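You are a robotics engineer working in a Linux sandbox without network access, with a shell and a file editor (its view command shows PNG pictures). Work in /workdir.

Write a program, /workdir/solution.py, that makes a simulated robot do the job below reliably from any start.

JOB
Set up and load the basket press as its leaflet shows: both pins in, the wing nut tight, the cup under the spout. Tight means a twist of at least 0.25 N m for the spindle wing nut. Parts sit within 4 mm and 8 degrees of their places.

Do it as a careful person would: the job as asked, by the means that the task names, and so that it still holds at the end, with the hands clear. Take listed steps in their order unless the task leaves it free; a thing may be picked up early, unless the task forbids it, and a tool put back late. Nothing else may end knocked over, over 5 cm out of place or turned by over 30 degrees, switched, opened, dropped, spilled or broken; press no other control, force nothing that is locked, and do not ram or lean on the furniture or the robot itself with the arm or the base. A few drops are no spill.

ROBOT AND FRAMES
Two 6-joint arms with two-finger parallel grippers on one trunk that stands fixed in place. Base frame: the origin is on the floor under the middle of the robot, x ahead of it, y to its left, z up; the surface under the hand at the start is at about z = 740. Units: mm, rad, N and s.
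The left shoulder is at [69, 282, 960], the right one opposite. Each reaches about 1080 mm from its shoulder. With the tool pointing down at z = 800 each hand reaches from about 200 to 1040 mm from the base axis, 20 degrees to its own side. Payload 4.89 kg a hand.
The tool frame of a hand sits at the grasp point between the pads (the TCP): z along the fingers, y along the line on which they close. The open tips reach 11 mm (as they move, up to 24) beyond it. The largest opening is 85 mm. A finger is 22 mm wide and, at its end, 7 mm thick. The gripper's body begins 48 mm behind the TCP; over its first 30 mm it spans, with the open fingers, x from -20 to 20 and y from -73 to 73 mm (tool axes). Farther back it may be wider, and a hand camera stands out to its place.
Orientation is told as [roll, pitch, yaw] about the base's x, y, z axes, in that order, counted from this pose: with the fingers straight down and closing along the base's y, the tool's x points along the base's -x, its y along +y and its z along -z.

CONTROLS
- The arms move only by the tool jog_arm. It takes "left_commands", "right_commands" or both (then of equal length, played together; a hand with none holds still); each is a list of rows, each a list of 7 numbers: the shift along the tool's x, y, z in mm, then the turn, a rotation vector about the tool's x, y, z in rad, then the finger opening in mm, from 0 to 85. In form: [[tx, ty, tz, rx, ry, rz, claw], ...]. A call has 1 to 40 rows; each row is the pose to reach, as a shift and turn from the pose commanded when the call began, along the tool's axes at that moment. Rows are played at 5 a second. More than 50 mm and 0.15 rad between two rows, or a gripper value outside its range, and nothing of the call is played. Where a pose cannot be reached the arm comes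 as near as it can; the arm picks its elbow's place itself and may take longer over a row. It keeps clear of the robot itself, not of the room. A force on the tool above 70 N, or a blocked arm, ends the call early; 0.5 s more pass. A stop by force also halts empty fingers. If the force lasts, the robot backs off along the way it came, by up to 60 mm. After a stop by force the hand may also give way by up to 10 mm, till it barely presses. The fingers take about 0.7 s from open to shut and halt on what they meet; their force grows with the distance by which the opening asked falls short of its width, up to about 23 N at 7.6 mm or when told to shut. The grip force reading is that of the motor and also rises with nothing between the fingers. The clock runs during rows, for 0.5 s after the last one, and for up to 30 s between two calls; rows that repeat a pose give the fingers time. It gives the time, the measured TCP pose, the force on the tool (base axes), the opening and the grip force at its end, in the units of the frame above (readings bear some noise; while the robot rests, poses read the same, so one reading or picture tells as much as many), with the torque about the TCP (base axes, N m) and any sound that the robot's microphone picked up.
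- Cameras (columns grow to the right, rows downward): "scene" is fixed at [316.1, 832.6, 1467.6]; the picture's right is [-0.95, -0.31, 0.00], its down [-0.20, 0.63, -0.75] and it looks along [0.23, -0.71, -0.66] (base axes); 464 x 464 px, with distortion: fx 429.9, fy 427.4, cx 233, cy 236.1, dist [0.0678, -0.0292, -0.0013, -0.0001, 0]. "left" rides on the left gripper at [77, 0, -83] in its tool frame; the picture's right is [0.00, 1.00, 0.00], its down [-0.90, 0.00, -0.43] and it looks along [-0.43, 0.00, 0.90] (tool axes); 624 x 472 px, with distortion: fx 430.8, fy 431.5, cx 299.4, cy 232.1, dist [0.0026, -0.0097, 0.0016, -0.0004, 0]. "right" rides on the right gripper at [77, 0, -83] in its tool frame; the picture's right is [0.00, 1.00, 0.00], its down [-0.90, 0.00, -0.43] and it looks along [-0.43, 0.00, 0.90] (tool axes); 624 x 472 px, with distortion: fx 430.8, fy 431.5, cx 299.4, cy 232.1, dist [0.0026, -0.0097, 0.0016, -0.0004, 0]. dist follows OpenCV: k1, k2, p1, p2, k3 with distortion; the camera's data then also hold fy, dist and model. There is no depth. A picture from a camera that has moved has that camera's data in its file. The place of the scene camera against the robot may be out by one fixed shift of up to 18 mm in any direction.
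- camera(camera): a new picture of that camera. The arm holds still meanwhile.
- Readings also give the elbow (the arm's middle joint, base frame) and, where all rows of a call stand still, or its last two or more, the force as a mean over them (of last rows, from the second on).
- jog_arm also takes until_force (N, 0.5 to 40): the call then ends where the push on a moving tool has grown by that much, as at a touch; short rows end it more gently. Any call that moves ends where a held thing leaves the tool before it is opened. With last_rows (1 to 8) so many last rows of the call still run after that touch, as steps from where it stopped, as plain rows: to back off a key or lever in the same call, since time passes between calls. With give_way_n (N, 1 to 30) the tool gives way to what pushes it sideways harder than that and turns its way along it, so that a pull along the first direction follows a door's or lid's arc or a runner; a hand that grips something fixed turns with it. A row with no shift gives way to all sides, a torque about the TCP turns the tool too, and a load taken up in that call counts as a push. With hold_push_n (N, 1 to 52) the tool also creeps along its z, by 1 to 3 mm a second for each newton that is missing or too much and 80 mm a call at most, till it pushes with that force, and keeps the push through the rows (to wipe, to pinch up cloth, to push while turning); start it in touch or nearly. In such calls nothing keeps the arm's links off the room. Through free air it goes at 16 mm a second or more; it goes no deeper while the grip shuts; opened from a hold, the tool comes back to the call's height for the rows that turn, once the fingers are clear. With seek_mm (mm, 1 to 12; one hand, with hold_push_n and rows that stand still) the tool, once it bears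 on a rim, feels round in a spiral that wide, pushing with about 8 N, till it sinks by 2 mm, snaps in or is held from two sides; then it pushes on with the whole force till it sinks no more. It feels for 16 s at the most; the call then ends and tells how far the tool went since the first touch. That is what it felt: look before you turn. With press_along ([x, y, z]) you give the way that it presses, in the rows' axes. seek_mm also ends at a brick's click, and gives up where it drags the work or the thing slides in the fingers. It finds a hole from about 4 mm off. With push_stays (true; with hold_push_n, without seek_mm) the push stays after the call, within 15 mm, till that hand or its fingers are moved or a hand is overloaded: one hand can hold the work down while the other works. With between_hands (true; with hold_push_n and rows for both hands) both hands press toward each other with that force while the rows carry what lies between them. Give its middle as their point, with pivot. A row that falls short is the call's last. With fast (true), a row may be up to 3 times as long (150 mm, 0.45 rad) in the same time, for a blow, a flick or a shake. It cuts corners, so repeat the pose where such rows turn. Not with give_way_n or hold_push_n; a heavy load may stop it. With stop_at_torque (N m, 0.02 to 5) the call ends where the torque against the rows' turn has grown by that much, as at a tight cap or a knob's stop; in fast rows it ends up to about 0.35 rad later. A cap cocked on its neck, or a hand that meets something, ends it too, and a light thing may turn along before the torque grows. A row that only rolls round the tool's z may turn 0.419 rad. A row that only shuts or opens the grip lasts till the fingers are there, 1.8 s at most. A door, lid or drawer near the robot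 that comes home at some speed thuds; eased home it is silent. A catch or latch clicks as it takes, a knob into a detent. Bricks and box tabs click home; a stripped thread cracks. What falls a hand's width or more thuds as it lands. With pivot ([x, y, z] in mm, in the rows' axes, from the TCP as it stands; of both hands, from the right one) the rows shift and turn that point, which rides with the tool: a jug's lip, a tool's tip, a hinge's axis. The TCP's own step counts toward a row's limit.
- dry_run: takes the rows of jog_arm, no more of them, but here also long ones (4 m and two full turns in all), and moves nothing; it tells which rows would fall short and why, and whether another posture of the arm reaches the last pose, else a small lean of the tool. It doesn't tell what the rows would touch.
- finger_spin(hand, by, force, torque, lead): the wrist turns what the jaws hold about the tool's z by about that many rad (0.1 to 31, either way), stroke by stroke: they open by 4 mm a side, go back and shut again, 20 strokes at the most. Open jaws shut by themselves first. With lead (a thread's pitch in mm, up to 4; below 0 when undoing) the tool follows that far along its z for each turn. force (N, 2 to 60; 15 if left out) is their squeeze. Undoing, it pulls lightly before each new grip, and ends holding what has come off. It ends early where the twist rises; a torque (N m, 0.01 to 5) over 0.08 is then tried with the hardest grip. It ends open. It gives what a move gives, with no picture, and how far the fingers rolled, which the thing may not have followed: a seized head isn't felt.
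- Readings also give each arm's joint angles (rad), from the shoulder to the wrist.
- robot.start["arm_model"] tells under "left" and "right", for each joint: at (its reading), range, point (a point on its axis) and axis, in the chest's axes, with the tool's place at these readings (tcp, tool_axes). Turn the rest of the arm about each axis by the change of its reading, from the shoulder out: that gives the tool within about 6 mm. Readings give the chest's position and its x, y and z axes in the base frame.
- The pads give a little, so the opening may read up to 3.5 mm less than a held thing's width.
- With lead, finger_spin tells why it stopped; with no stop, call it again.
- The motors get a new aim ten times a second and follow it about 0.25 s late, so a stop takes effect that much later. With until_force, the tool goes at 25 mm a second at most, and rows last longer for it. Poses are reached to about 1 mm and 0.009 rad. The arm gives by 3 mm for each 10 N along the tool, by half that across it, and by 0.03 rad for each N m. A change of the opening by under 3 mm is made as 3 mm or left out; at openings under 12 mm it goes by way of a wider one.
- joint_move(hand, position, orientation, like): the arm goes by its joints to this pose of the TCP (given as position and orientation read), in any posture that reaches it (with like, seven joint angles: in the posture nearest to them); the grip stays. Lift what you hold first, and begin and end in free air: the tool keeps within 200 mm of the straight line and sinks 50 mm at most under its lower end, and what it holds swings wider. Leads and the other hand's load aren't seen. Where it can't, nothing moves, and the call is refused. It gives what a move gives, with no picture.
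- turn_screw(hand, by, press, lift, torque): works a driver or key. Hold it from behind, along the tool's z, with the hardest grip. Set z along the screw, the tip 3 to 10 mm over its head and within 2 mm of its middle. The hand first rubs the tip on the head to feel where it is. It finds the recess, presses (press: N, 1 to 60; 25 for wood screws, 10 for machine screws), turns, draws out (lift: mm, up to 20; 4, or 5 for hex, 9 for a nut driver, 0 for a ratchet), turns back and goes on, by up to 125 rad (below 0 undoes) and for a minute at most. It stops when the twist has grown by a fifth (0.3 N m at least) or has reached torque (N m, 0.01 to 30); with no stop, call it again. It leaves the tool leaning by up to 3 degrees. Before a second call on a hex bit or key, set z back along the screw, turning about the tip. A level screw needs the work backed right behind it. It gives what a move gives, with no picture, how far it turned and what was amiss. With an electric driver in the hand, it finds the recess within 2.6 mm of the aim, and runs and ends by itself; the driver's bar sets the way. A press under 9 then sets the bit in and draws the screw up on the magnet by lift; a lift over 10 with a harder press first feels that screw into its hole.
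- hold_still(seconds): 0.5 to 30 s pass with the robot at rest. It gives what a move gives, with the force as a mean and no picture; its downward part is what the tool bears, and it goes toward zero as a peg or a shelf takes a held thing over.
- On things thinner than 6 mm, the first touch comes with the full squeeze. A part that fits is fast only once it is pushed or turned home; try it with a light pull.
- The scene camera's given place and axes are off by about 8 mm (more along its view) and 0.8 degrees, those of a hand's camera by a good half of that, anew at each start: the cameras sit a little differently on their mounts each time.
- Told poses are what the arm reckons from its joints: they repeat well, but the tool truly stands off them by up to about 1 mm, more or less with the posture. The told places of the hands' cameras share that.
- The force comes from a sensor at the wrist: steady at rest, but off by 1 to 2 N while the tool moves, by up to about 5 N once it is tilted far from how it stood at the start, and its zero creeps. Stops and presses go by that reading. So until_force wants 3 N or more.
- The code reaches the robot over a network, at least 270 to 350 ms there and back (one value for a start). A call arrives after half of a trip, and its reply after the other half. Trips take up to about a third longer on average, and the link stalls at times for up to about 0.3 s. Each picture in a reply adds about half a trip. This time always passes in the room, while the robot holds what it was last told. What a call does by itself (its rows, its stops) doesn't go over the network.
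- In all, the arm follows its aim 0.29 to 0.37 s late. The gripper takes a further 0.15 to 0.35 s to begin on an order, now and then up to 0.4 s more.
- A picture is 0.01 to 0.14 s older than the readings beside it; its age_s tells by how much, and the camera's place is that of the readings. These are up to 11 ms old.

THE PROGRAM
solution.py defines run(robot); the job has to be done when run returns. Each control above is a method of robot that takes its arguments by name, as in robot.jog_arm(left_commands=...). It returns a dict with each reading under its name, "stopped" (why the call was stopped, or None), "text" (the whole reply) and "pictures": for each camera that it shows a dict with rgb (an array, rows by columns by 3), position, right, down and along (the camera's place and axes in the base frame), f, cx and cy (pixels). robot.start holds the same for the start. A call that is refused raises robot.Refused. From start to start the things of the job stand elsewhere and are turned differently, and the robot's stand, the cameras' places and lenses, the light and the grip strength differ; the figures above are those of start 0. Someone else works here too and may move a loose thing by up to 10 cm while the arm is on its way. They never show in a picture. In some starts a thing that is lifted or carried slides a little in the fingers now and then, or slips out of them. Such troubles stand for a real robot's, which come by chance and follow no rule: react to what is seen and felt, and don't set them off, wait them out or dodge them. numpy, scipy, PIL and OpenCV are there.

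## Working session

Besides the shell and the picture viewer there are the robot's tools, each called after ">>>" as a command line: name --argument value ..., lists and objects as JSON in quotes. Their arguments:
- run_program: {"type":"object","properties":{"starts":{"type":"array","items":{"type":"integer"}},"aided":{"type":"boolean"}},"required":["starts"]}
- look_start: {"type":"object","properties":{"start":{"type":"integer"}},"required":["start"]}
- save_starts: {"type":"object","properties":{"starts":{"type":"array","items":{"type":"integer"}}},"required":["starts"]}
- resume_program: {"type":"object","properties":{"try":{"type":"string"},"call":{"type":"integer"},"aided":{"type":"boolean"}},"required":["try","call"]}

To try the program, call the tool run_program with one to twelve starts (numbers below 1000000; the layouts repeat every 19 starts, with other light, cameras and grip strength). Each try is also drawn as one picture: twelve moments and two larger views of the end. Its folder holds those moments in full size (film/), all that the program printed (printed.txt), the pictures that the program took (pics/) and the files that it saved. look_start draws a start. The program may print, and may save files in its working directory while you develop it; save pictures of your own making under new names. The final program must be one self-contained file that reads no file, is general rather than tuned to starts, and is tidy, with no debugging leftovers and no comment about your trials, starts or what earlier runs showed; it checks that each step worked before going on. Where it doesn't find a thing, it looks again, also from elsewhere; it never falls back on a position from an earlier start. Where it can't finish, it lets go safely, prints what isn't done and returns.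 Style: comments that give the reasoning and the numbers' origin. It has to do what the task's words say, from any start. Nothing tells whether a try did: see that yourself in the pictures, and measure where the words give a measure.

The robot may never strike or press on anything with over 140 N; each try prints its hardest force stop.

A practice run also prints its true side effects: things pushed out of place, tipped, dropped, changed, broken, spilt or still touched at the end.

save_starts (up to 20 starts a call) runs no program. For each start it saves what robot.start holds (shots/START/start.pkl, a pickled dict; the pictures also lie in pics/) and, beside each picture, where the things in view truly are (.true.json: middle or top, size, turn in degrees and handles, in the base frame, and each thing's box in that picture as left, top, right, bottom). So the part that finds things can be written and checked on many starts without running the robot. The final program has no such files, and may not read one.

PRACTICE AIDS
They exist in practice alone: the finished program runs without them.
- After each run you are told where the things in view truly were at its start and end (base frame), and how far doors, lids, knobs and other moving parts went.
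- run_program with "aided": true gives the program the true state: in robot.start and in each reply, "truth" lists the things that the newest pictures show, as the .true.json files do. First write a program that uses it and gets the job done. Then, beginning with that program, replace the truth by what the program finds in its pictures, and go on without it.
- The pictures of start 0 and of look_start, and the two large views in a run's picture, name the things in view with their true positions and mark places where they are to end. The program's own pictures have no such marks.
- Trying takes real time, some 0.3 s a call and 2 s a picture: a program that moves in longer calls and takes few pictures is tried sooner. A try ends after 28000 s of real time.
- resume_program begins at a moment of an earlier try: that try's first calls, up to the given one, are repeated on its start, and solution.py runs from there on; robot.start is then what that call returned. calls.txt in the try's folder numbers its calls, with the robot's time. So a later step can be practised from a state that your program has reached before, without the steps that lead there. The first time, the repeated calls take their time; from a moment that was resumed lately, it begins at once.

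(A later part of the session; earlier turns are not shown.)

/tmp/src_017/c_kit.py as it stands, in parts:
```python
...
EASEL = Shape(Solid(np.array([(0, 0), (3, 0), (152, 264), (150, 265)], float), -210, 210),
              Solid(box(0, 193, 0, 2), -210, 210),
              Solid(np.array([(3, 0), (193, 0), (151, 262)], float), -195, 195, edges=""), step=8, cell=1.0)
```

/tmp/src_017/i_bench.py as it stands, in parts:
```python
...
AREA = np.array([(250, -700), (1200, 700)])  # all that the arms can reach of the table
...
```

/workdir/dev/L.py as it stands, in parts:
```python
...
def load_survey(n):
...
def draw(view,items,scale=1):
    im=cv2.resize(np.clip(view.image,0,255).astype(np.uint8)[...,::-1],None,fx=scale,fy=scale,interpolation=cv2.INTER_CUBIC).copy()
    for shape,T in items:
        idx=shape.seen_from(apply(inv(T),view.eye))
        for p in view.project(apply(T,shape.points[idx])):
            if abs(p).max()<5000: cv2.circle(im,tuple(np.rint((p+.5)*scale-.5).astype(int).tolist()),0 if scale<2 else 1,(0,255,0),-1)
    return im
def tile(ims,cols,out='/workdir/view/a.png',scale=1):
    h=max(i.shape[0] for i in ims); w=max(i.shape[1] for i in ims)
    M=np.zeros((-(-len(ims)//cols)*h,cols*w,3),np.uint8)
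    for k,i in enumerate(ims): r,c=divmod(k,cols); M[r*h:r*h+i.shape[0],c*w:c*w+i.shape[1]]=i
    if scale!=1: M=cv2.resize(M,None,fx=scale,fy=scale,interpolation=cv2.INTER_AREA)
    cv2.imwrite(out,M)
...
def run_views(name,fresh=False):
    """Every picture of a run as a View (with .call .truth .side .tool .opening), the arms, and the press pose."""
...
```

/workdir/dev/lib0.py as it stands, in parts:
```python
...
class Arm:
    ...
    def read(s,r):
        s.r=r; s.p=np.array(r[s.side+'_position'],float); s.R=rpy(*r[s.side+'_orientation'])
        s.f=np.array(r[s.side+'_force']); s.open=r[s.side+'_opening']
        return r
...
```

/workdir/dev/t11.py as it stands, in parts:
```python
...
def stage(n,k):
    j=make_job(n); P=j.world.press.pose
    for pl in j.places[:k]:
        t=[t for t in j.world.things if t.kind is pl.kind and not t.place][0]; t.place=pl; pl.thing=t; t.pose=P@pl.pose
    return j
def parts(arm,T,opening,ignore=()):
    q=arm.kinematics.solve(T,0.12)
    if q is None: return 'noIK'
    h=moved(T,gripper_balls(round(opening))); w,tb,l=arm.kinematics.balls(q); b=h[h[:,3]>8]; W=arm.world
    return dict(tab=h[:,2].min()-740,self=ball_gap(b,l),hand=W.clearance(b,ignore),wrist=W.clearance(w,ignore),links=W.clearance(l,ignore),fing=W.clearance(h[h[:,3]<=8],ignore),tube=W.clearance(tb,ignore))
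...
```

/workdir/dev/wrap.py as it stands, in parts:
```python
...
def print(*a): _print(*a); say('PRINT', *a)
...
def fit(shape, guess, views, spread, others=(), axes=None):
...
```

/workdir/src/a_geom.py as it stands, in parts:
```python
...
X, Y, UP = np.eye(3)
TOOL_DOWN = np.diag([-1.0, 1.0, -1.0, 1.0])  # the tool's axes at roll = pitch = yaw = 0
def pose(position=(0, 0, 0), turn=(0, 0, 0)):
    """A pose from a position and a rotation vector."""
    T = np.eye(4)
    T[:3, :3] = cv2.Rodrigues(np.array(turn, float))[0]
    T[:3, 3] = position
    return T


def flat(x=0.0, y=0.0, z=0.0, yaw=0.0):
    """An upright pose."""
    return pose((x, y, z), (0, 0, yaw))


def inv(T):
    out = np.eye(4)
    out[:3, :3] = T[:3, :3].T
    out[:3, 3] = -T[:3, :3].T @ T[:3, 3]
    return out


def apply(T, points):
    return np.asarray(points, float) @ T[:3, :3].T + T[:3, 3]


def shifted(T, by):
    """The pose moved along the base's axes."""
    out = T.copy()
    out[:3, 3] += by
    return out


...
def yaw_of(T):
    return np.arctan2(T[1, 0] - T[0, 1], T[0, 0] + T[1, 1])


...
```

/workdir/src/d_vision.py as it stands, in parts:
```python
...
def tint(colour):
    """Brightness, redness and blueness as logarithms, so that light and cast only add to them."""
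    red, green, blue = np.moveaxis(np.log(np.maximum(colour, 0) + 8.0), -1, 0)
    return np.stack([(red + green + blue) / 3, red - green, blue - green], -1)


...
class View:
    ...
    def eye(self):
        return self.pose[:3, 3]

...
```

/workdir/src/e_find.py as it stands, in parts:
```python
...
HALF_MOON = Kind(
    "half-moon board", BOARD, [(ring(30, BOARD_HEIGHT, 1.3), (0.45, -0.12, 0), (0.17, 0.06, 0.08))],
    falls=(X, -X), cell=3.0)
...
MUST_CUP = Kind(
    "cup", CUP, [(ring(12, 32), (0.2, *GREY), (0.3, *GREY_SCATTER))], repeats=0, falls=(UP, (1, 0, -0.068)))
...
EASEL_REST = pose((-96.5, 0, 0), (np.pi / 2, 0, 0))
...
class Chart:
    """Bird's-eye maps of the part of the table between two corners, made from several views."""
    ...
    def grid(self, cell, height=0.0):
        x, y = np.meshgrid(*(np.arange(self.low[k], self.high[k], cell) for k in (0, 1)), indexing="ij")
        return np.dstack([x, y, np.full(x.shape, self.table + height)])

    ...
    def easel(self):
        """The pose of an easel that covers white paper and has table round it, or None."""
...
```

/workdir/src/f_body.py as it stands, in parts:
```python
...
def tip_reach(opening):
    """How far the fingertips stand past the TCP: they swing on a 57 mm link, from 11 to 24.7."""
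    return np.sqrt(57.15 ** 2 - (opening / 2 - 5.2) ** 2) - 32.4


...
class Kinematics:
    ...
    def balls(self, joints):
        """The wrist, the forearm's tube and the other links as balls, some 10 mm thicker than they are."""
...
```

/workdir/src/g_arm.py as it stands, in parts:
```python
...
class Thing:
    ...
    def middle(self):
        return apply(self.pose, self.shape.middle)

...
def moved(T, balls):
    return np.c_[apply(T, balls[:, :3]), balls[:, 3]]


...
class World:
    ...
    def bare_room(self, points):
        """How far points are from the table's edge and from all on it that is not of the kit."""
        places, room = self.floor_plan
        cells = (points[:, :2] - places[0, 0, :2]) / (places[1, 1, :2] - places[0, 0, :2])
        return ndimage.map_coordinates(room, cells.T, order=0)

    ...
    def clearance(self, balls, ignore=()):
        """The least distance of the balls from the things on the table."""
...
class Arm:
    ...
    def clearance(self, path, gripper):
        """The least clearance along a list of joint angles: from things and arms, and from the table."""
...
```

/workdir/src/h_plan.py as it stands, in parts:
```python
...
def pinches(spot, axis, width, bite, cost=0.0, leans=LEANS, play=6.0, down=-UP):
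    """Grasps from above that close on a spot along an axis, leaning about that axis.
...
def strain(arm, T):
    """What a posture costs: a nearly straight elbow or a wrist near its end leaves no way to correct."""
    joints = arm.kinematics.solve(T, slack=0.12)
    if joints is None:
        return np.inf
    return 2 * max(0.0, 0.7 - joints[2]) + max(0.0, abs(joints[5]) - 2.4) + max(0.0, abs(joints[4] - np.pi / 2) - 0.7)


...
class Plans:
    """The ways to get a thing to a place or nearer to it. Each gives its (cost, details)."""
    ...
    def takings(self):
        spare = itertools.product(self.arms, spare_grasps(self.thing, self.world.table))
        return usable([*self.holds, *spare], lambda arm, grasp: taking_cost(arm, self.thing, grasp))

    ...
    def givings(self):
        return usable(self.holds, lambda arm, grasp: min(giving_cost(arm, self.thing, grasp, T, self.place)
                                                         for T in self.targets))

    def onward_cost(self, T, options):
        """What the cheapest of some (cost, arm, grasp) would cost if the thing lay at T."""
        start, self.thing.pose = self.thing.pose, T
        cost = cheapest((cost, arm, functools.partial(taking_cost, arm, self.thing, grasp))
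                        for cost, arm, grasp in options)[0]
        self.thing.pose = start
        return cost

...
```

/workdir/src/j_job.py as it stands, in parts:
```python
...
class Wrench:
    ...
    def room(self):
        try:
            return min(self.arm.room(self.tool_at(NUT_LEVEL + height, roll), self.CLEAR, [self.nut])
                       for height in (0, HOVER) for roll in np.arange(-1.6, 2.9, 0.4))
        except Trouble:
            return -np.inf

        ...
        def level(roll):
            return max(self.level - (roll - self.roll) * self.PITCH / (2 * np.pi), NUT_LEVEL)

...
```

View /workdir/view/a.png

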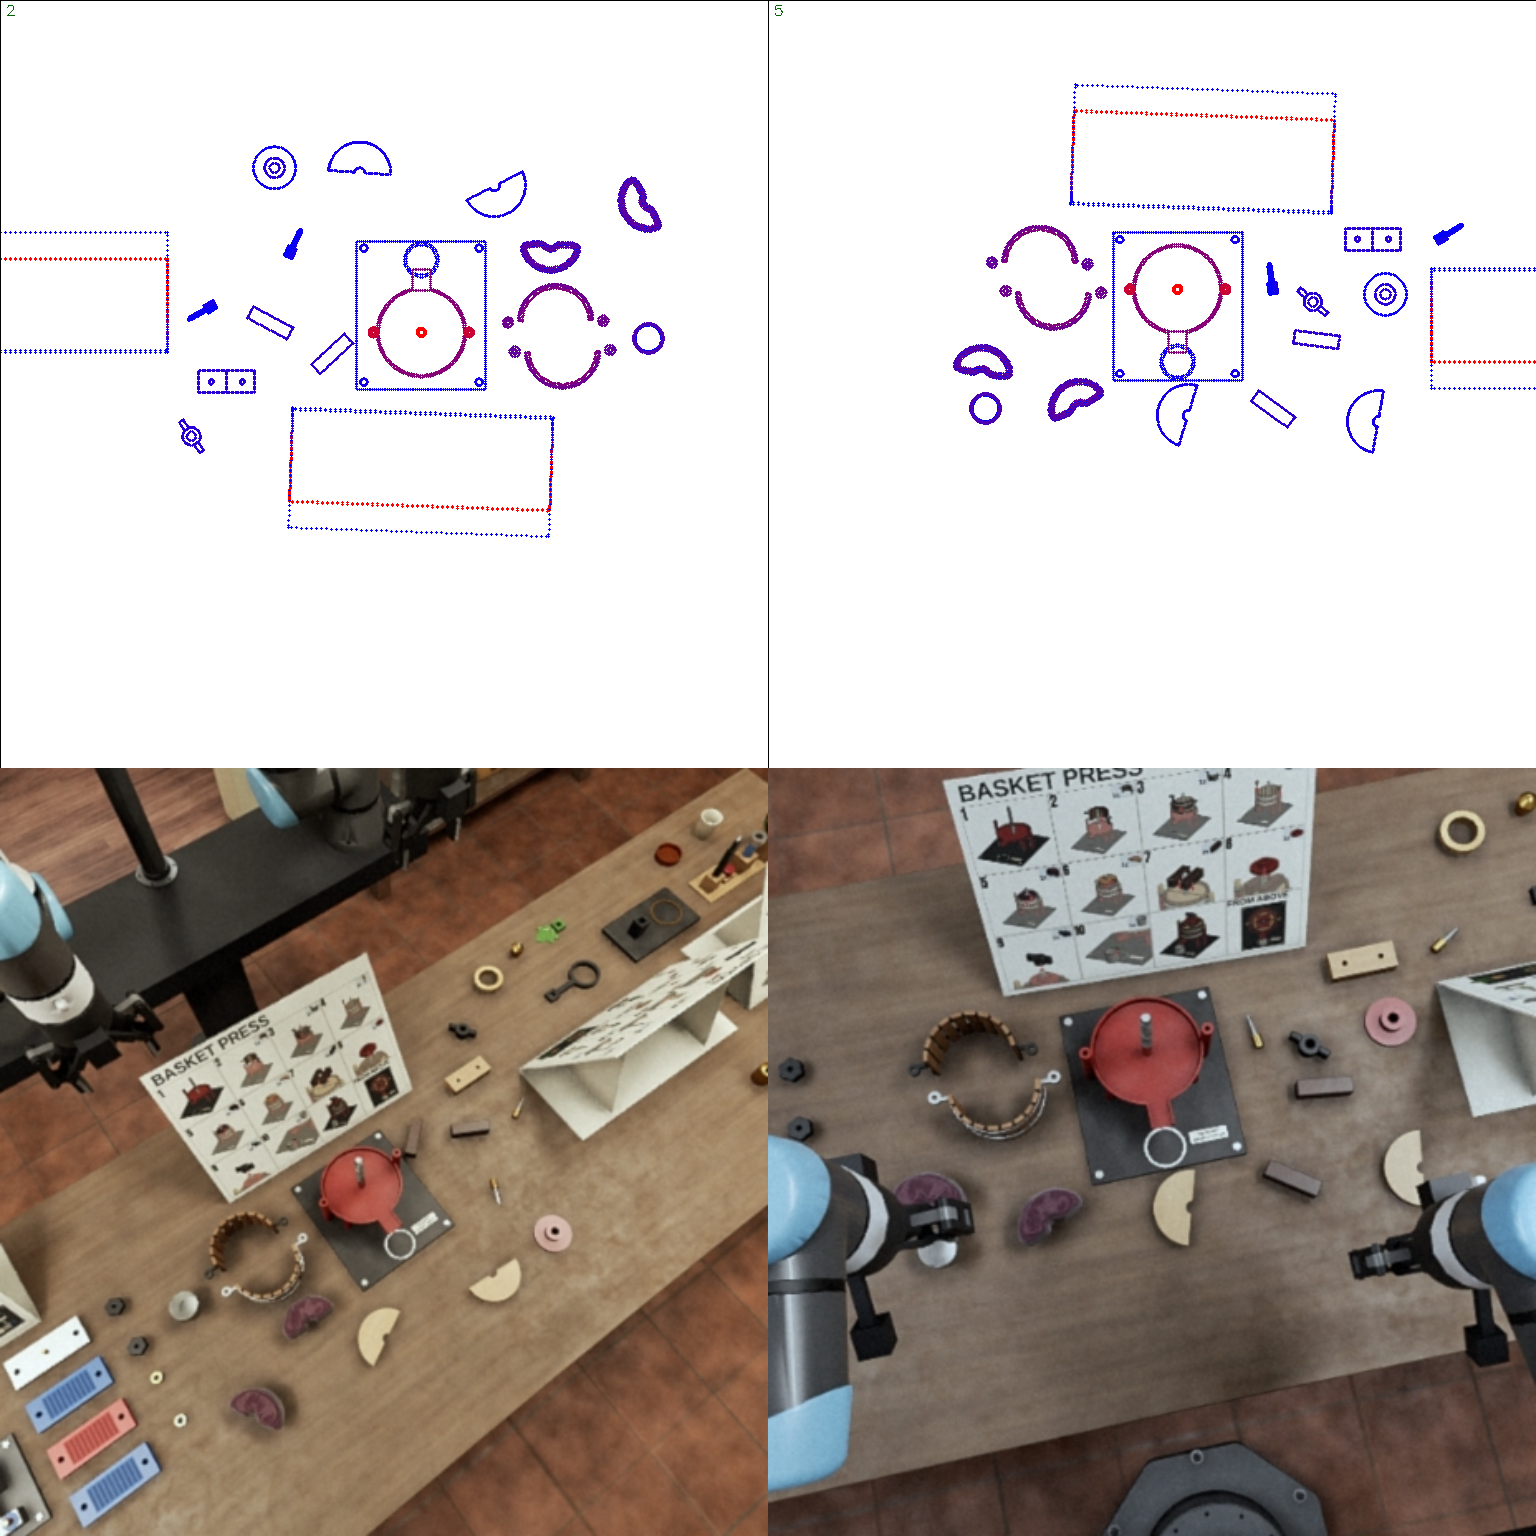

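```bash
cd /workdir; cat > /tmp/v.py <<'EOF'
_s=open("/workdir/dev/t11.py").read(); exec(_s[:_s.rindex("if __na"+"me__")])
R=lambda d:{k:round(float(v),1) for k,v in d.items()} if isinstance(d,dict) else d
j=stage(2,12); pl=j.places[12]; t=[t for t in j.world.things if t.kind is MUST_CUP][0]; P=j.world.press.pose
print(j.arms[0].kinematics.limits, vars(j.arms[0].kinematics))
p=Plans(j.arms,t,pl,[]); print(len(p.takings),len(p.givings),p.takings[:2],p.givings[:2])
res=[]
for a in j.arms:
  for lean in np.radians([0,12,24,36,48,60,70]):
    for h in np.arange(24)*np.pi/12:
      for g in pinches((0,0,30),level(h),47,8,leans=[lean]):
        T=P@pl.pose@g.tool
        res.append((min(a.room(T,g.release,[t]),a.room(shifted(T,P[:3,:3]@pl.entry),g.release,[t])),a.side,round(np.degrees(lean)),round(np.degrees(h)),a,T))
res.sort(key=lambda r:-r[0])
for side in ('left','right'):
  for r in [r for r in res if r[1]==side][:10:2]: print(r[:4],R(parts(r[4],r[5],54,[t])),[round(r[4].room(shifted(r[5],h*UP),54,[t]),1) for h in (25,60,100,208)],strain(r[4],r[5]))
EOF
python /tmp/v.py
```

```text
[[-2.97  2.97]
 [-1.66  1.95]
 [ 0.03  2.86]
 [-1.15  4.76]
 [-2.97  2.97]
 [-3.05  3.05]] {'base': array([ 59.9, 419.9, 960. ]), 'outward': 1, 'limits': array([[-2.97,  2.97],
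       [-1.66,  1.95],
       [ 0.03,  2.86],
       [-1.15,  4.76],
       [-2.97,  2.97],
       [-3.05,  3.05]]), 'shoulder_in': np.float64(137.97670093171524), 'wrist_in': np.float64(126.97283173970725), 'forearm': np.float64(392.0726718352097), 'elbow_in': np.float64(6.9974857601344205), 'upper_arm': np.float64(425.0123353422072), 'wrist_link': np.float64(100.04988999999999), 'tool_length': np.float64(242.08905040641315)}
1523 0 [(np.float64(0.1013129983783898), <__main__.Arm object at 0x7f719cce0b90>, <__main__.Grasp object at 0x7f719cc7e9e0>), (np.float64(0.1013129983783898), <__main__.Arm object at 0x7f719cce0b90>, <__main__.Grasp object at 0x7f719cc7ea50>)] []
(np.float64(-8.9687840680823), 'left', 48, 0) {'tab': 30.9, 'self': 85.2, 'hand': -9.0, 'wrist': 32.3, 'links': 10.8, 'fing': -4.4, 'tube': 32.3} [np.float64(-4.6), np.float64(0.4), np.float64(16.6), 40.0] 0.11828215134767184
(np.float64(-9.0), 'left', 36, 0) {'tab': 31.1, 'self': 79.2, 'hand': -9.0, 'wrist': 40.0, 'links': 40.0, 'fing': -4.5, 'tube': 40.0} [np.float64(-5.0), np.float64(-1.0), np.float64(16.6), -inf] 0.14235076377572753
(np.float64(-10.828427076339722), 'left', 48, 15) {'tab': 30.9, 'self': 86.4, 'hand': -10.8, 'wrist': 40.0, 'links': 26.6, 'fing': -4.4, 'tube': 40.0} [np.float64(-10.8), np.float64(-8.5), np.float64(15.2), 40.0] 0.024694310476099712
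(np.float64(-10.915475845336914), 'left', 36, 15) {'tab': 31.1, 'self': 78.8, 'hand': -10.9, 'wrist': 40.0, 'links': 40.0, 'fing': -5.0, 'tube': 40.0} [np.float64(-10.9), np.float64(-8.5), np.float64(16.9), 40.0] 0.0
(np.float64(-11.0), 'left', 24, 15) {'tab': 31.2, 'self': 71.6, 'hand': -11.0, 'wrist': 40.0, 'links': 40.0, 'fing': -4.7, 'tube': 40.0} [np.float64(-11.0), np.float64(-6.5), np.float64(16.8), -inf] 0.10374124491189307
(np.float64(2.987806727357757), 'right', 0, 60) {'tab': 31.3, 'self': 59.8, 'hand': 3.0, 'wrist': 40.0, 'links': 40.0, 'fing': 3.5, 'tube': 40.0} [np.float64(3.5), np.float64(19.6), np.float64(33.0), -inf] 0.38059236810016794
(np.float64(2.987806727357757), 'right', 0, 240) {'tab': 31.3, 'self': 59.8, 'hand': 3.0, 'wrist': 40.0, 'links': 40.0, 'fing': 3.5, 'tube': 40.0} [np.float64(3.5), np.float64(19.6), np.float64(33.0), -inf] 0.38059236810016794
(np.float64(1.305763023224074), 'right', 0, 75) {'tab': 31.3, 'self': 59.8, 'hand': 1.3, 'wrist': 40.0, 'links': 40.0, 'fing': 8.5, 'tube': 40.0} [np.float64(8.5), np.float64(21.1), 40.0, -inf] 0.5958408930649199
(np.float64(-0.2783212634057932), 'right', 0, 90) {'tab': 31.3, 'self': 59.8, 'hand': -0.3, 'wrist': 40.0, 'links': 40.0, 'fing': 13.1, 'tube': 40.0} [np.float64(13.1), np.float64(23.3), 40.0, -inf] 0.8576402808640691
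(np.float64(-3.3067636867627392), 'right', 0, 45) {'tab': 31.3, 'self': 59.8, 'hand': -3.3, 'wrist': 40.0, 'links': 40.0, 'fing': -3.0, 'tube': 40.0} [np.float64(-3.0), np.float64(13.8), np.float64(26.0), -inf] 0.38059236810016794
```

```bash
cd /workdir; cat > /tmp/v2.py <<'EOF'
_s=open("/workdir/dev/t11.py").read(); exec(_s[:_s.rindex("if __na"+"me__")])
R=lambda d:{k:round(float(v),1) for k,v in d.items()} if isinstance(d,dict) else d
for n,k,c in ((2,6,(1047,39)),(5,2,(925,-478))):
    j=stage(n,k); t=min((t for t in j.world.things if t.kind and not t.place),key=lambda t:np.hypot(*(t.middle[:2]-c)))
    top = np.r_[t.middle[:2], apply(t.pose, t.shape.corners)[:, 2].max()]; res=[]
    for a in j.arms:
      for h in np.arange(24)*np.pi/12:
        for lean in (0,-.25,.25,-0.45,0.45,-.65,.65,-0.85,0.85,-1.05,1.05):
            T=flat(*top, h) @ TOOL_DOWN @ pose(turn=(0, lean, 0)) @ pose((11 * np.sign(lean), 0, -tip_reach(0)))
            res.append((a.room(T,0,[t]),a.side,lean,round(np.degrees(h)),a,T))
    res.sort(key=lambda r:-r[0])
    for side in ('left','right'):
      for r in [r for r in res if r[1]==side][:8:2]: print(r[:4],R(parts(r[4],r[5],0,[t])),round(r[4].room(r[5]@flat(z=-85),85),1),strain(r[4],r[5]))
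    if n==2:
      print('onward')
      j.world.things=[u for u in j.world.things if u is t or u.kind is not HALF_MOON]
      p=Plans(j.arms,t,j.places[6],[]); holds=[(g.cost,a,g) for a,g in p.holds]
      for d in (80,120,160,200,240):
        line=''
        for h in np.arange(4,20)*np.pi/12:
            way=np.linspace(0,d,d//20+1)[1:,None]*level(h); swept=np.vstack([moved(shifted(t.pose,s),t.balls()) for s in way])
            line+=f" {np.degrees(h):.0f}:{j.world.clearance(swept,[t]):.0f}/{j.world.bare_room(swept[:,:3]).min():.0f}/{p.onward_cost(shifted(t.pose,way[-1]),holds):.1f}"
        print(d,line)
EOF
python /tmp/v2.py
```

```text
(np.float64(-11.417591500018645), 'left', -1.05, 345) {'tab': 14.0, 'self': 72.0, 'hand': 10.1, 'wrist': -6.3, 'links': -11.4, 'fing': 40.0, 'tube': -1.9} 20.9 0.3250504751509036
(np.float64(-12.299772293853756), 'left', 0.85, 150) {'tab': 14.0, 'self': 74.3, 'hand': 40.0, 'wrist': 28.5, 'links': -12.3, 'fing': 40.0, 'tube': 18.6} 1.1 0.9736542403770087
(np.float64(-20.622295819171455), 'left', -1.05, 330) {'tab': 14.0, 'self': 80.9, 'hand': 40.0, 'wrist': -20.6, 'links': -9.9, 'fing': 40.0, 'tube': 4.9} -17.8 0.30893500832417775
(np.float64(-20.742719830953718), 'left', -0.85, 315) {'tab': 14.0, 'self': 79.3, 'hand': 40.0, 'wrist': 0.9, 'links': -20.7, 'fing': 40.0, 'tube': -18.7} -44.9 0.72283603689114
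(-inf, 'right', 0, 0) noIK -inf inf
(-inf, 'right', 0.25, 0) noIK -inf inf
(-inf, 'right', 0.45, 0) noIK -inf inf
(-inf, 'right', 0.65, 0) noIK -inf inf
onward
80  60:6/31/inf 75:-3/45/inf 90:-3/56/inf 105:-3/60/inf 120:-0/62/inf 135:19/44/inf 150:38/32/inf 165:30/24/inf 180:28/20/inf 195:30/24/inf 210:38/32/inf 225:40/44/inf 240:40/60/inf 255:40/61/inf 270:40/57/inf 285:40/49/inf
120  60:6/0/inf 75:-3/28/inf 90:-3/56/inf 105:-4/60/inf 120:-3/61/inf 135:19/34/inf 150:7/4/inf 165:-1/0/inf 180:-3/0/inf 195:-1/0/inf 210:4/0/inf 225:23/16/inf 240:40/40/inf 255:40/61/inf 270:40/57/inf 285:40/36/inf
160  60:6/0/inf 75:-3/18/inf 90:-4/56/inf 105:-4/60/inf 120:-3/61/inf 135:19/34/inf 150:7/4/0.7 165:-3/0/0.6 180:-3/0/1.1 195:-3/0/inf 210:-3/0/inf 225:-1/0/inf 240:28/20/inf 255:40/60/inf 270:40/57/inf 285:40/33/inf
200  60:6/0/inf 75:-3/8/inf 90:-4/56/inf 105:-4/60/inf 120:-3/61/inf 135:19/34/0.8 150:7/4/0.4 165:-3/0/0.4 180:-3/0/0.7 195:-3/0/inf 210:-3/0/inf 225:-3/0/inf 240:9/4/inf 255:40/52/inf 270:40/57/inf 285:40/13/inf
240  60:6/0/inf 75:-3/8/inf 90:-4/56/inf 105:-4/37/inf 120:-3/44/inf 135:19/34/0.4 150:7/4/0.4 165:-3/0/0.4 180:-3/0/1.7 195:-3/0/inf 210:-3/0/inf 225:-3/0/inf 240:-3/0/0.6 255:40/44/inf 270:40/45/inf 285:40/0/inf
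(-inf, 'left', 0, 0) noIK -inf inf
(-inf, 'left', 0.25, 0) noIK -inf inf
(-inf, 'left', 0.45, 0) noIK -inf inf
(-inf, 'left', 0.65, 0) noIK -inf inf
(np.float64(2.3121986389160156), 'right', -0.25, 120) {'tab': 13.9, 'self': 67.2, 'hand': 40.0, 'wrist': 40.0, 'links': 40.0, 'fing': 40.0, 'tube': -7.2} -inf 0.447474345174924
(np.float64(2.0), 'right', -0.25, 105) {'tab': 13.9, 'self': 67.7, 'hand': 40.0, 'wrist': 38.1, 'links': 30.9, 'fing': 40.0, 'tube': -8.0} 40.0 0.19292150588214052
(np.float64(1.2619041442871095), 'right', 0.25, 60) {'tab': 13.9, 'self': 51.7, 'hand': 40.0, 'wrist': 40.0, 'links': 40.0, 'fing': 40.0, 'tube': -9.8} -inf 0.28879780545947287
(np.float64(1.1121986389160157), 'right', 0.25, 45) {'tab': 13.9, 'self': 53.8, 'hand': 40.0, 'wrist': 40.0, 'links': 40.0, 'fing': 39.5, 'tube': -10.2} -inf 0.547396769928853
```

```bash
cd /workdir; cat > /tmp/v3.py <<'EOF'
exec(open('/workdir/dev/L.py').read())
for d in sorted(glob.glob('/workdir/runs/01[67]*')):
    n=int(d.split('start')[1]); 
    try: S=pickle.load(open(d+'/state0.pkl','rb'))
    except: continue
    tr=[t for t in load_survey(n%19)[2] if 'leaflet' in t['name']]
    line=f'{n} L{n%19}:'
    for k,T,m,p in S['things']:
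        if k=='E':
            c=apply(T,EASEL.middle); t=min(tr,key=lambda t:np.hypot(*(c[:2]-t['centre'][:2])))
            U=flat(*t['centre'][:2],740,np.radians(t['yaw']+90))@EASEL_REST
            line+=f" {c.round()} top-edge err {(apply(inv(EASEL_REST)@np.eye(4),[[0,0,0]])*0+apply(T,[(151,265,-210),(151,265,210)])-apply(U,[(151,265,-210),(151,265,210)]))[:,:2].round(1).ravel()}"
    print(line)
print(tr)
EOF
python /tmp/v3.py
```

```text
38 L0: [879.  63. 873.] top-edge err [ 2.6 -0.1 -1.  -0.2] [ 572. -560.  873.] top-edge err [0.6 0.5 0.5 0.5] [988. 737. 873.] top-edge err [ 269.8  409.9 -157.6  827.3]
41 L3: [860. 162. 873.] top-edge err [ 2.2 -0.2 -1.9 -0.2] [ 572. -511.  873.] top-edge err [ 1.2 -0.7  0.1 -0.7]
42 L4: [879.  11. 873.] top-edge err [-0.1  1.5 -0.2  1.5] [ 571. -609.  873.] top-edge err [ 0.5  1.3 -0.3  1.3] [863. 665. 873.] top-edge err [ 132.3  521.2 -211.6  700.2]
45 L7: [867.  60. 873.] top-edge err [ 1.7 -0.4 -1.  -0.3] [ 571. -559.  873.] top-edge err [0.4 0.6 0.2 0.6] [893. 691. 872.] top-edge err [ 181.6  459.9 -192.7  704.3]
46 L8: [871.  77. 873.] top-edge err [ 2.5  1.  -0.3  1. ] [ 570. -509.  873.] top-edge err [-1.1  1.  -0.1  1. ]
47 L9: [866.  83. 873.] top-edge err [ 2.8 -1.1  0.6 -1.1] [ 572. -510.  873.] top-edge err [ 0.1 -0.2  0.9 -0.2]
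48 L10: [ 621. -610.  873.] top-edge err [ 0.6  0.1 -0.6  0.1] [929.   9. 873.] top-edge err [ 0.7 -0.7  0.2 -0.7] [926. 799. 873.] top-edge err [-112.3  369.2 -111.9 1209.2]
49 L11: [ 670. -560.  873.] top-edge err [-0.8 -0.4 -0.6 -0.4] [954.  37. 873.] top-edge err [ 2.4 -1.5 -0.9 -1.5]
51 L13: [ 622. -511.  873.] top-edge err [ 1.  -0.6  0.9 -0.6] [917. 163. 873.] top-edge err [ 0.7 -0.1  2.2 -0.2] [872. 737. 872.] top-edge err [-319.9  420.2  122.1  842.9]
53 L15: [881.  24. 873.] top-edge err [2.3 0.1 0.9 0.1] [ 571. -610.  873.] top-edge err [-0.1  0.1 -0.1  0.1] [955. 712. 873.] top-edge err [ 225.9  551.2 -121.6  735.3]
54 L16: [ 621. -560.  873.] top-edge err [ 0.4 -0.4  0.1 -0.4] [909.  34. 873.] top-edge err [ 1.4 -1.5 -0.1 -1.6] [931. 700. 872.] top-edge err [-235.4  403.2  121.1 1019.4]
57 L0: [939.  79. 872.] top-edge err [-16.8  20.6 131.8  50.5] [ 571. -559.  873.] top-edge err [-0.6  0.9 -0.2  0.9] [989. 738. 873.] top-edge err [ 270.1  409.6 -157.2  828.7]
60 L3: [861. 163. 873.] top-edge err [ 3.   0.9 -1.   0.9] [ 570. -509.  873.] top-edge err [-1.5  1.4  0.3  1.4]
61 L4: [ 571. -610.  873.] top-edge err [0.3 0.3 0.1 0.3] [880.  10. 873.] top-edge err [0.5 0.1 0.7 0.1]
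64 L7: [866.  59. 873.] top-edge err [ 0.9 -1.1 -2.3 -1. ] [ 570. -561.  873.] top-edge err [-1.5 -0.6 -0.7 -0.6] [837. 649. 872.] top-edge err [ 128.9  391.4 -264.   683.9]
[{'name': 'siphon leaflet', 'centre': [571.0, -560.0, 873.0], 'size': [420.0, 193.0, 265.0], 'yaw': 90.0, 'tilt': 0, 'foot_top_z': [740.0, 1005.0]}, {'name': 'press leaflet', 'centre': [867.0, 60.0, 873.0], 'size': [420.0, 193.0, 265.0], 'yaw': -91.0, 'tilt': 0, 'foot_top_z': [740.0, 1005.0]}]
```

```bash
cd /workdir; ls runs/017_start57 | head -40 | tr '\n' ' '; head -30 runs/017_start57/trace.txt | cut -c1-260; python - <<'EOF'
import pickle
s,L=pickle.load(open('/workdir/runs/017_start57/log.pkl','rb'))
last=None
for i,(n,k,r) in enumerate([(0,0,s)]+L):
    for t in r.get('truth') or []:
        if t['name']=='press leaflet' and (t['centre'],t['yaw'])!=last: last=(t['centre'],t['yaw']); print(i,n,last)
EOF
```

```text
cal.pkl calls.txt drop10.pkl drop11.pkl drop12.pkl drop2.pkl drop4.pkl drop5.pkl drop6.pkl film film.png fit_073_000_half.png fit_078_001_half.png fit_078_002_half.png fit_082_003_half.png fit_087_004_half.png fit_087_005_half.png fit_094_006_pin.png fit_099_007_pin.png fit_099_008_pin.png fit_113_009_bag.png fit_118_010_bag.png fit_118_011_bag.png fit_130_012_bag.png fit_135_013_bag.png fit_135_014_bag.png fit_147_015_board.png fit_152_016_board.png fit_152_017_board.png fit_167_018_block.png fit_172_019_block.png fit_172_020_block.png fit_176_021_block.png fit_179_022_plate.png fit_184_023_plate.png fit_184_024_plate.png fit_198_025_nut.png fit_203_026_nut.png fit_203_027_nut.png fit_217_028_cup.png [26 54s] calibrate 12 sup 0.82 [635.02 60.84 740.04] [ 0. -0. -0.04] [(([ 0.79, 6.44, -1.25]), ([ 1.24, -0.14, 0.26, -0.22, 0.37, 0.19])), (([ 4.67, 2.18, -2.53]), ([-0.58, 0.29, -0.57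, 0.85, 1.09, 0.19]))]
[48 137s] calibrate 22 sup 0.80 [634.55 59.83 740.09] [ 0. 0. -0.1] [(([-0.1 , 6.22, -0.71]), ([ 1.39, -1.15, 1.66, 0.26, -1.27, 0.17])), (([ 3.74, 2.08, -2.89]), ([-0.95, 0.85, -0.13, 0.15, 0.98, 0.1 ]))]
[48 137s] find silver-hooped half [((0.63), ([612., 275., 776.])), ((0.2), ([810., -60., 776.])), ((0.17), ([ 867., -121., 776.]))]
[48 137s] find black-hooped half [((0.67), ([758., 398., 776.])), ((0.25), ([747., 394., 776.])), ((0.14), ([611., 617., 776.]))]
[48 137s] find mash bag [((0.38), ([407., 445., 766.])), ((0.36), ([494., 274., 766.]))]
[48 137s] find half-moon board [((0.72), ([ 409., -186., 747.])), ((0.71), ([ 517., -110., 747.])), ((0.29), ([ 721., -254., 747.]))]
[48 137s] find thrust plate [((0.67), ([ 602., -198., 751.])), ((0.36), ([564., 648., 751.])), ((0.36), ([550., 659., 751.]))]
[48 137s] find wing nut [((0.58), ([ 638., -101., 751.])), ((0.33), ([721., 525., 751.])), ((0.32), ([638., 525., 751.]))]
[48 137s] find cup [((0.56), ([576., 452., 761.])), ((0.2), ([798., 84., 761.])), ((0.2), ([ 756., -598., 761.]))]
[48 137s] find pin [((0.55), ([ 797., -198., 747.])), ((0.54), ([ 495., -271., 747.])), ((0.33), ([785., -79., 747.]))]
[48 137s] find pin block [((0.66), ([ 714., -255., 751.])), ((0.17), ([714., 627., 751.])), ((0.15), ([ 871., -449., 751.]))]
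[48 137s] find press block [((0.62), ([435., -91., 753.])), ((0.56), ([364., 52., 753.])), ((0.39), ([ 756., -543., 753.]))]
[48 137s] survey [(([939., 79., 872.]), 22), (([ 571., -559., 873.]), 180), (([989., 738., 873.]), -90)] (60.3s)
[49 168s] ===== 0 black-hooped half real 266s
[51 181s] no armpic a pose lies out of reach
[51 181s] no armpic a pose lies out of reach
[52 181s] DRY {'stopped': None, 'text': 'every row is in reach', 'every row is in reach': '', 'truth': [{'name': 'black-hooped basket half', 'centre': [758.0, 398.0, 776.0], 'size': [170.0, 68.0, 72.0], 'yaw': -54.0, 'tilt': 0, 'foot_top_z': [740.0, 812.0]}, {
[53 181s] DRY {'stopped': None, 'text': 'right hand would fall short: row 1, 2 (row 1: joint 3 at its end (1 is at the shoulder); short by 86.0 mm and 0.0 rad; no clear posture reaches the last pose from here)', 'right hand would fall short': 'row 1, 2 (row 1:
[54 181s] DRY {'stopped': None, 'text': 'right hand would fall short: row 1 (row 1: joint 3 at its end (1 is at the shoulder); short by 1.0 mm and 0.14 rad; no clear posture reaches the last pose from here; it does with the tool turned by [0.367, -0.105, 0.349
[55 181s] DRY {'stopped': None, 'text': 'every row is in reach', 'every row is in reach': '', 'truth': [{'name': 'black-hooped basket half', 'centre': [758.0, 398.0, 776.0], 'size': [170.0, 68.0, 72.0], 'yaw': -54.0, 'tilt': 0, 'foot_top_z': [740.0, 812.0]}, {
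[55 181s] DRAG 10.934091065913204 left [ 516.93 -109.55 747.09] [ 504.1 -109.55 778.66] [ 0. 131.3 0. ] [ 0.75 0. -0.66]
[58 196s] ERR [-0.1 0.4 0.1] TRUE [517.0, -110.0, 747.0] yaw -90.0 tilt 0
[59 200s] jog_arm left 14 {'until_force': 4} [ 505.4 -109.4 778.4] F [1.8 1.5 1.2] T [-0.05 0.26 -0.12] op 0.0 23.8 stopped in row 14 (left hand): the force on the tool changed by as muc
[59 200s] stopped in row 14 (left hand): the force on the tool changed by as much as was asked; the commanded pose now lies on the row's line, as far along as the tool got [ 0.1 -0.31 -0.16] [1.8 1.5 1.2]
[60 202s] [-28.09 -0.25 -0.17] [4.5 0.9 6.6]
[62 204s] DRAGGED ERR [26.9 0.4 0.1] TRUE [490.0, -110.0, 747.0] yaw -93.0 tilt 0
[63 208s] jog_arm left 30 {} [630.2 93. 910.6] F [ 0.9 -5.2 -0.8] T [-0.1 0.18 -0.03] op 85.1 1.3 stopped in row 10 (left hand): the force on the tool passed its limit
[70 232s] find half-moon board [((0.68), ([ 409., -186., 747.])), ((0.66), ([ 489., -110., 747.]))]
[70 232s] find thrust plate [((0.65), ([ 602., -198., 751.])), ((0.17), ([518., 48., 751.])), ((0.15), ([521., 70., 751.]))]
[70 232s] find wing nut [((0.61), ([ 638., -101., 751.])), ((0.24), ([509., -10., 751.])), ((0.22), ([509., 18., 751.]))]
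0 0 ([878.0, 63.0, 873.0], -89.0)
```

```bash
cd /workdir; cat > /tmp/v4.py <<'EOF'
exec(open('/workdir/dev/L.py').read())
V,arms,P,_=run_views('017_start57'); V=V[:12]
ch=Chart(V,*(AREA + ((0, -300), (100, 300))),740,[]); T=ch.easel(); print(apply(T,EASEL.middle),np.degrees(yaw_of(T@inv(EASEL_REST))))
U=flat(878,63,740,np.radians(1))@EASEL_REST
print(fit(EASEL,U,V,(10, 10, 0.01, 1e-5, 1e-5, 0.05))[1],fit(EASEL,T,V,(10, 10, 0.01, 1e-5, 1e-5, 0.05))[1])
ims=[]
for v in V:
    bright, red, blue = np.moveaxis(tint(v.image) - v.lens.wood, -1, 0)
    paper, warm = (bright > 0.1) & (red < -0.14) & (blue > 0.09), (red > -0.08) & (blue < 0.07)
    im=draw(v,[(EASEL,T)]); m=im.copy(); m[paper]=(255,0,0); m[warm]//=3; ims+=[im,m]
print([l.lens.wood for l in arms.values()])
tile([ims[2*k+i] for k in (1,2,3,4,8,9) for i in (0,1)],4,scale=0.6)
EOF
python /tmp/v4.py
```

```text
[936.54  78.28 872.5 ] 20.43219440883221
0.7691799021467546 0.21675486234111757
[array([ 4.99,  0.14, -0.13], dtype=float32), array([ 4.94,  0.18, -0.16], dtype=float32)]
```

View /workdir/view/a.png

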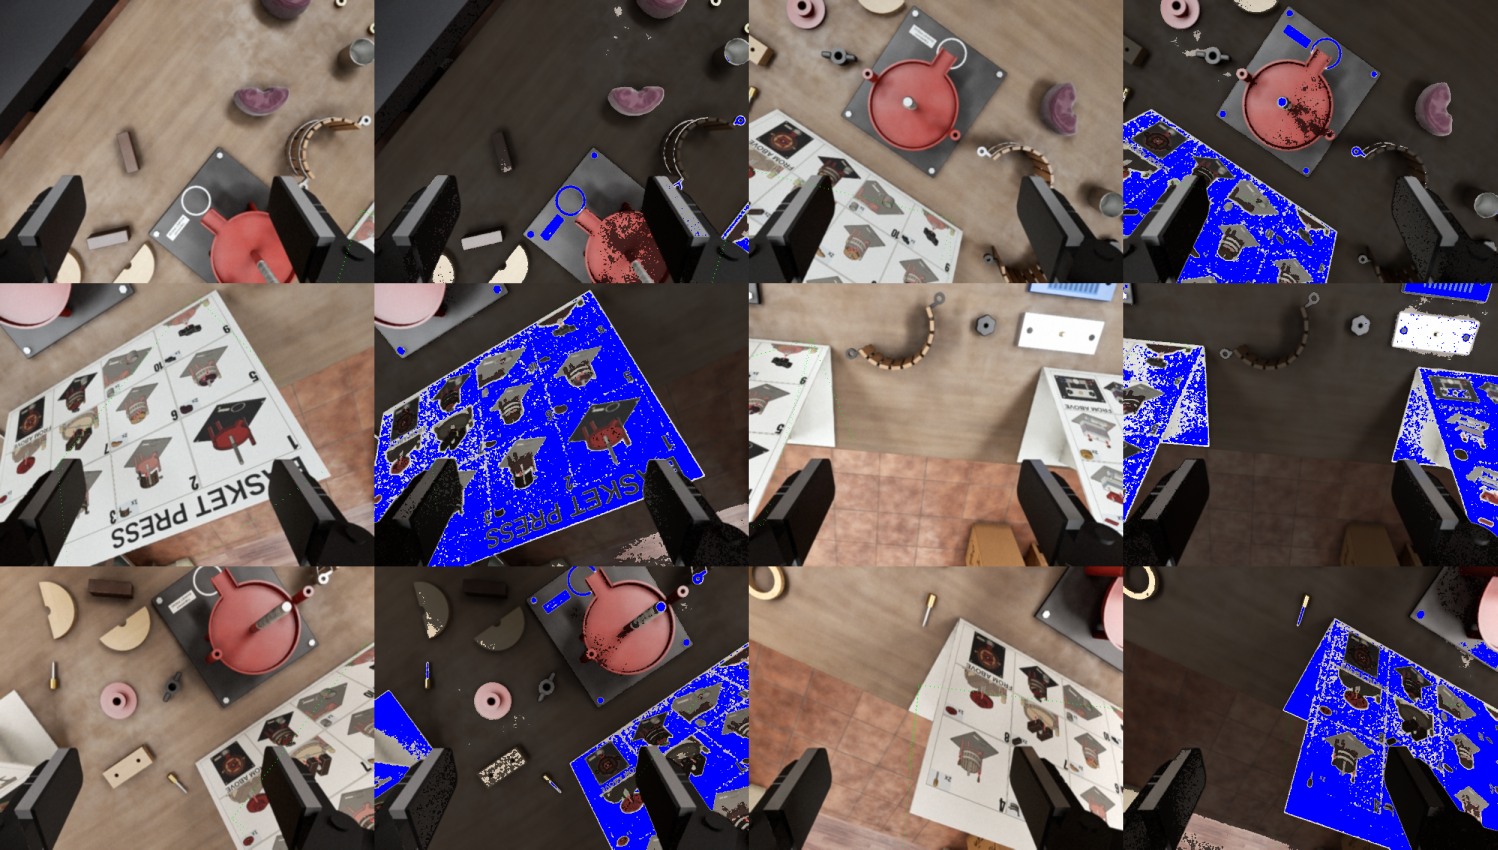

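```bash
cd /workdir; cat > /tmp/v4.py <<'EOF'
exec(open('/workdir/dev/L.py').read())
V,arms,P,_=run_views('017_start57'); V=V[:12]
ch=Chart(V,*(AREA + ((0, -300), (100, 300))),740,[])
_bt=best_turns; S={}
def best_turns(*a):
    S['a']=a; S['r']=_bt(*a); return S['r']
T=ch.easel(); best,yaws=S['r']; G=ch.grid(10.)
pk=np.nonzero(best==ndimage.maximum_filter(best,3)); o=np.argsort(-best[pk])[:8]
for k in o: print(G[pk][k],best[pk][k],np.degrees(yaws[pk][k]))
i=np.argmin(np.linalg.norm(G[...,:2]-(878,63),axis=2)); print(best.ravel()[i],np.degrees(yaws.ravel()[i]))
maps=S['a'][0]
tile([cv2.resize(cv2.cvtColor(np.uint8((maps[z]+1)*127)[::-1,::-1],cv2.COLOR_GRAY2BGR),None,fx=2.5,fy=2.5,interpolation=0) for z in sorted(maps)]+[cv2.resize(cv2.cvtColor(np.uint8(np.clip(best*600,0,255))[::-1,::-1],cv2.COLOR_GRAY2BGR),None,fx=2.5,fy=2.5,interpolation=0)],3)
EOF
python /tmp/v4.py
```

```text
[940.  80. 740.] 0.49628547 208.42105263157893
[880.  60. 740.] 0.48227385 0.0
[ 570. -560.  740.] 0.4685318 180.0
[970.  80. 740.] 0.4655362 189.47368421052633
[1000.  180.  740.] 0.4433118 85.26315789473684
[970. 180. 740.] 0.44147903 90.0
[1000.  160.  740.] 0.44027755 80.5263157894737
[1000.  140.  740.] 0.42288136 66.3157894736842
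0.48227385 0.0
```

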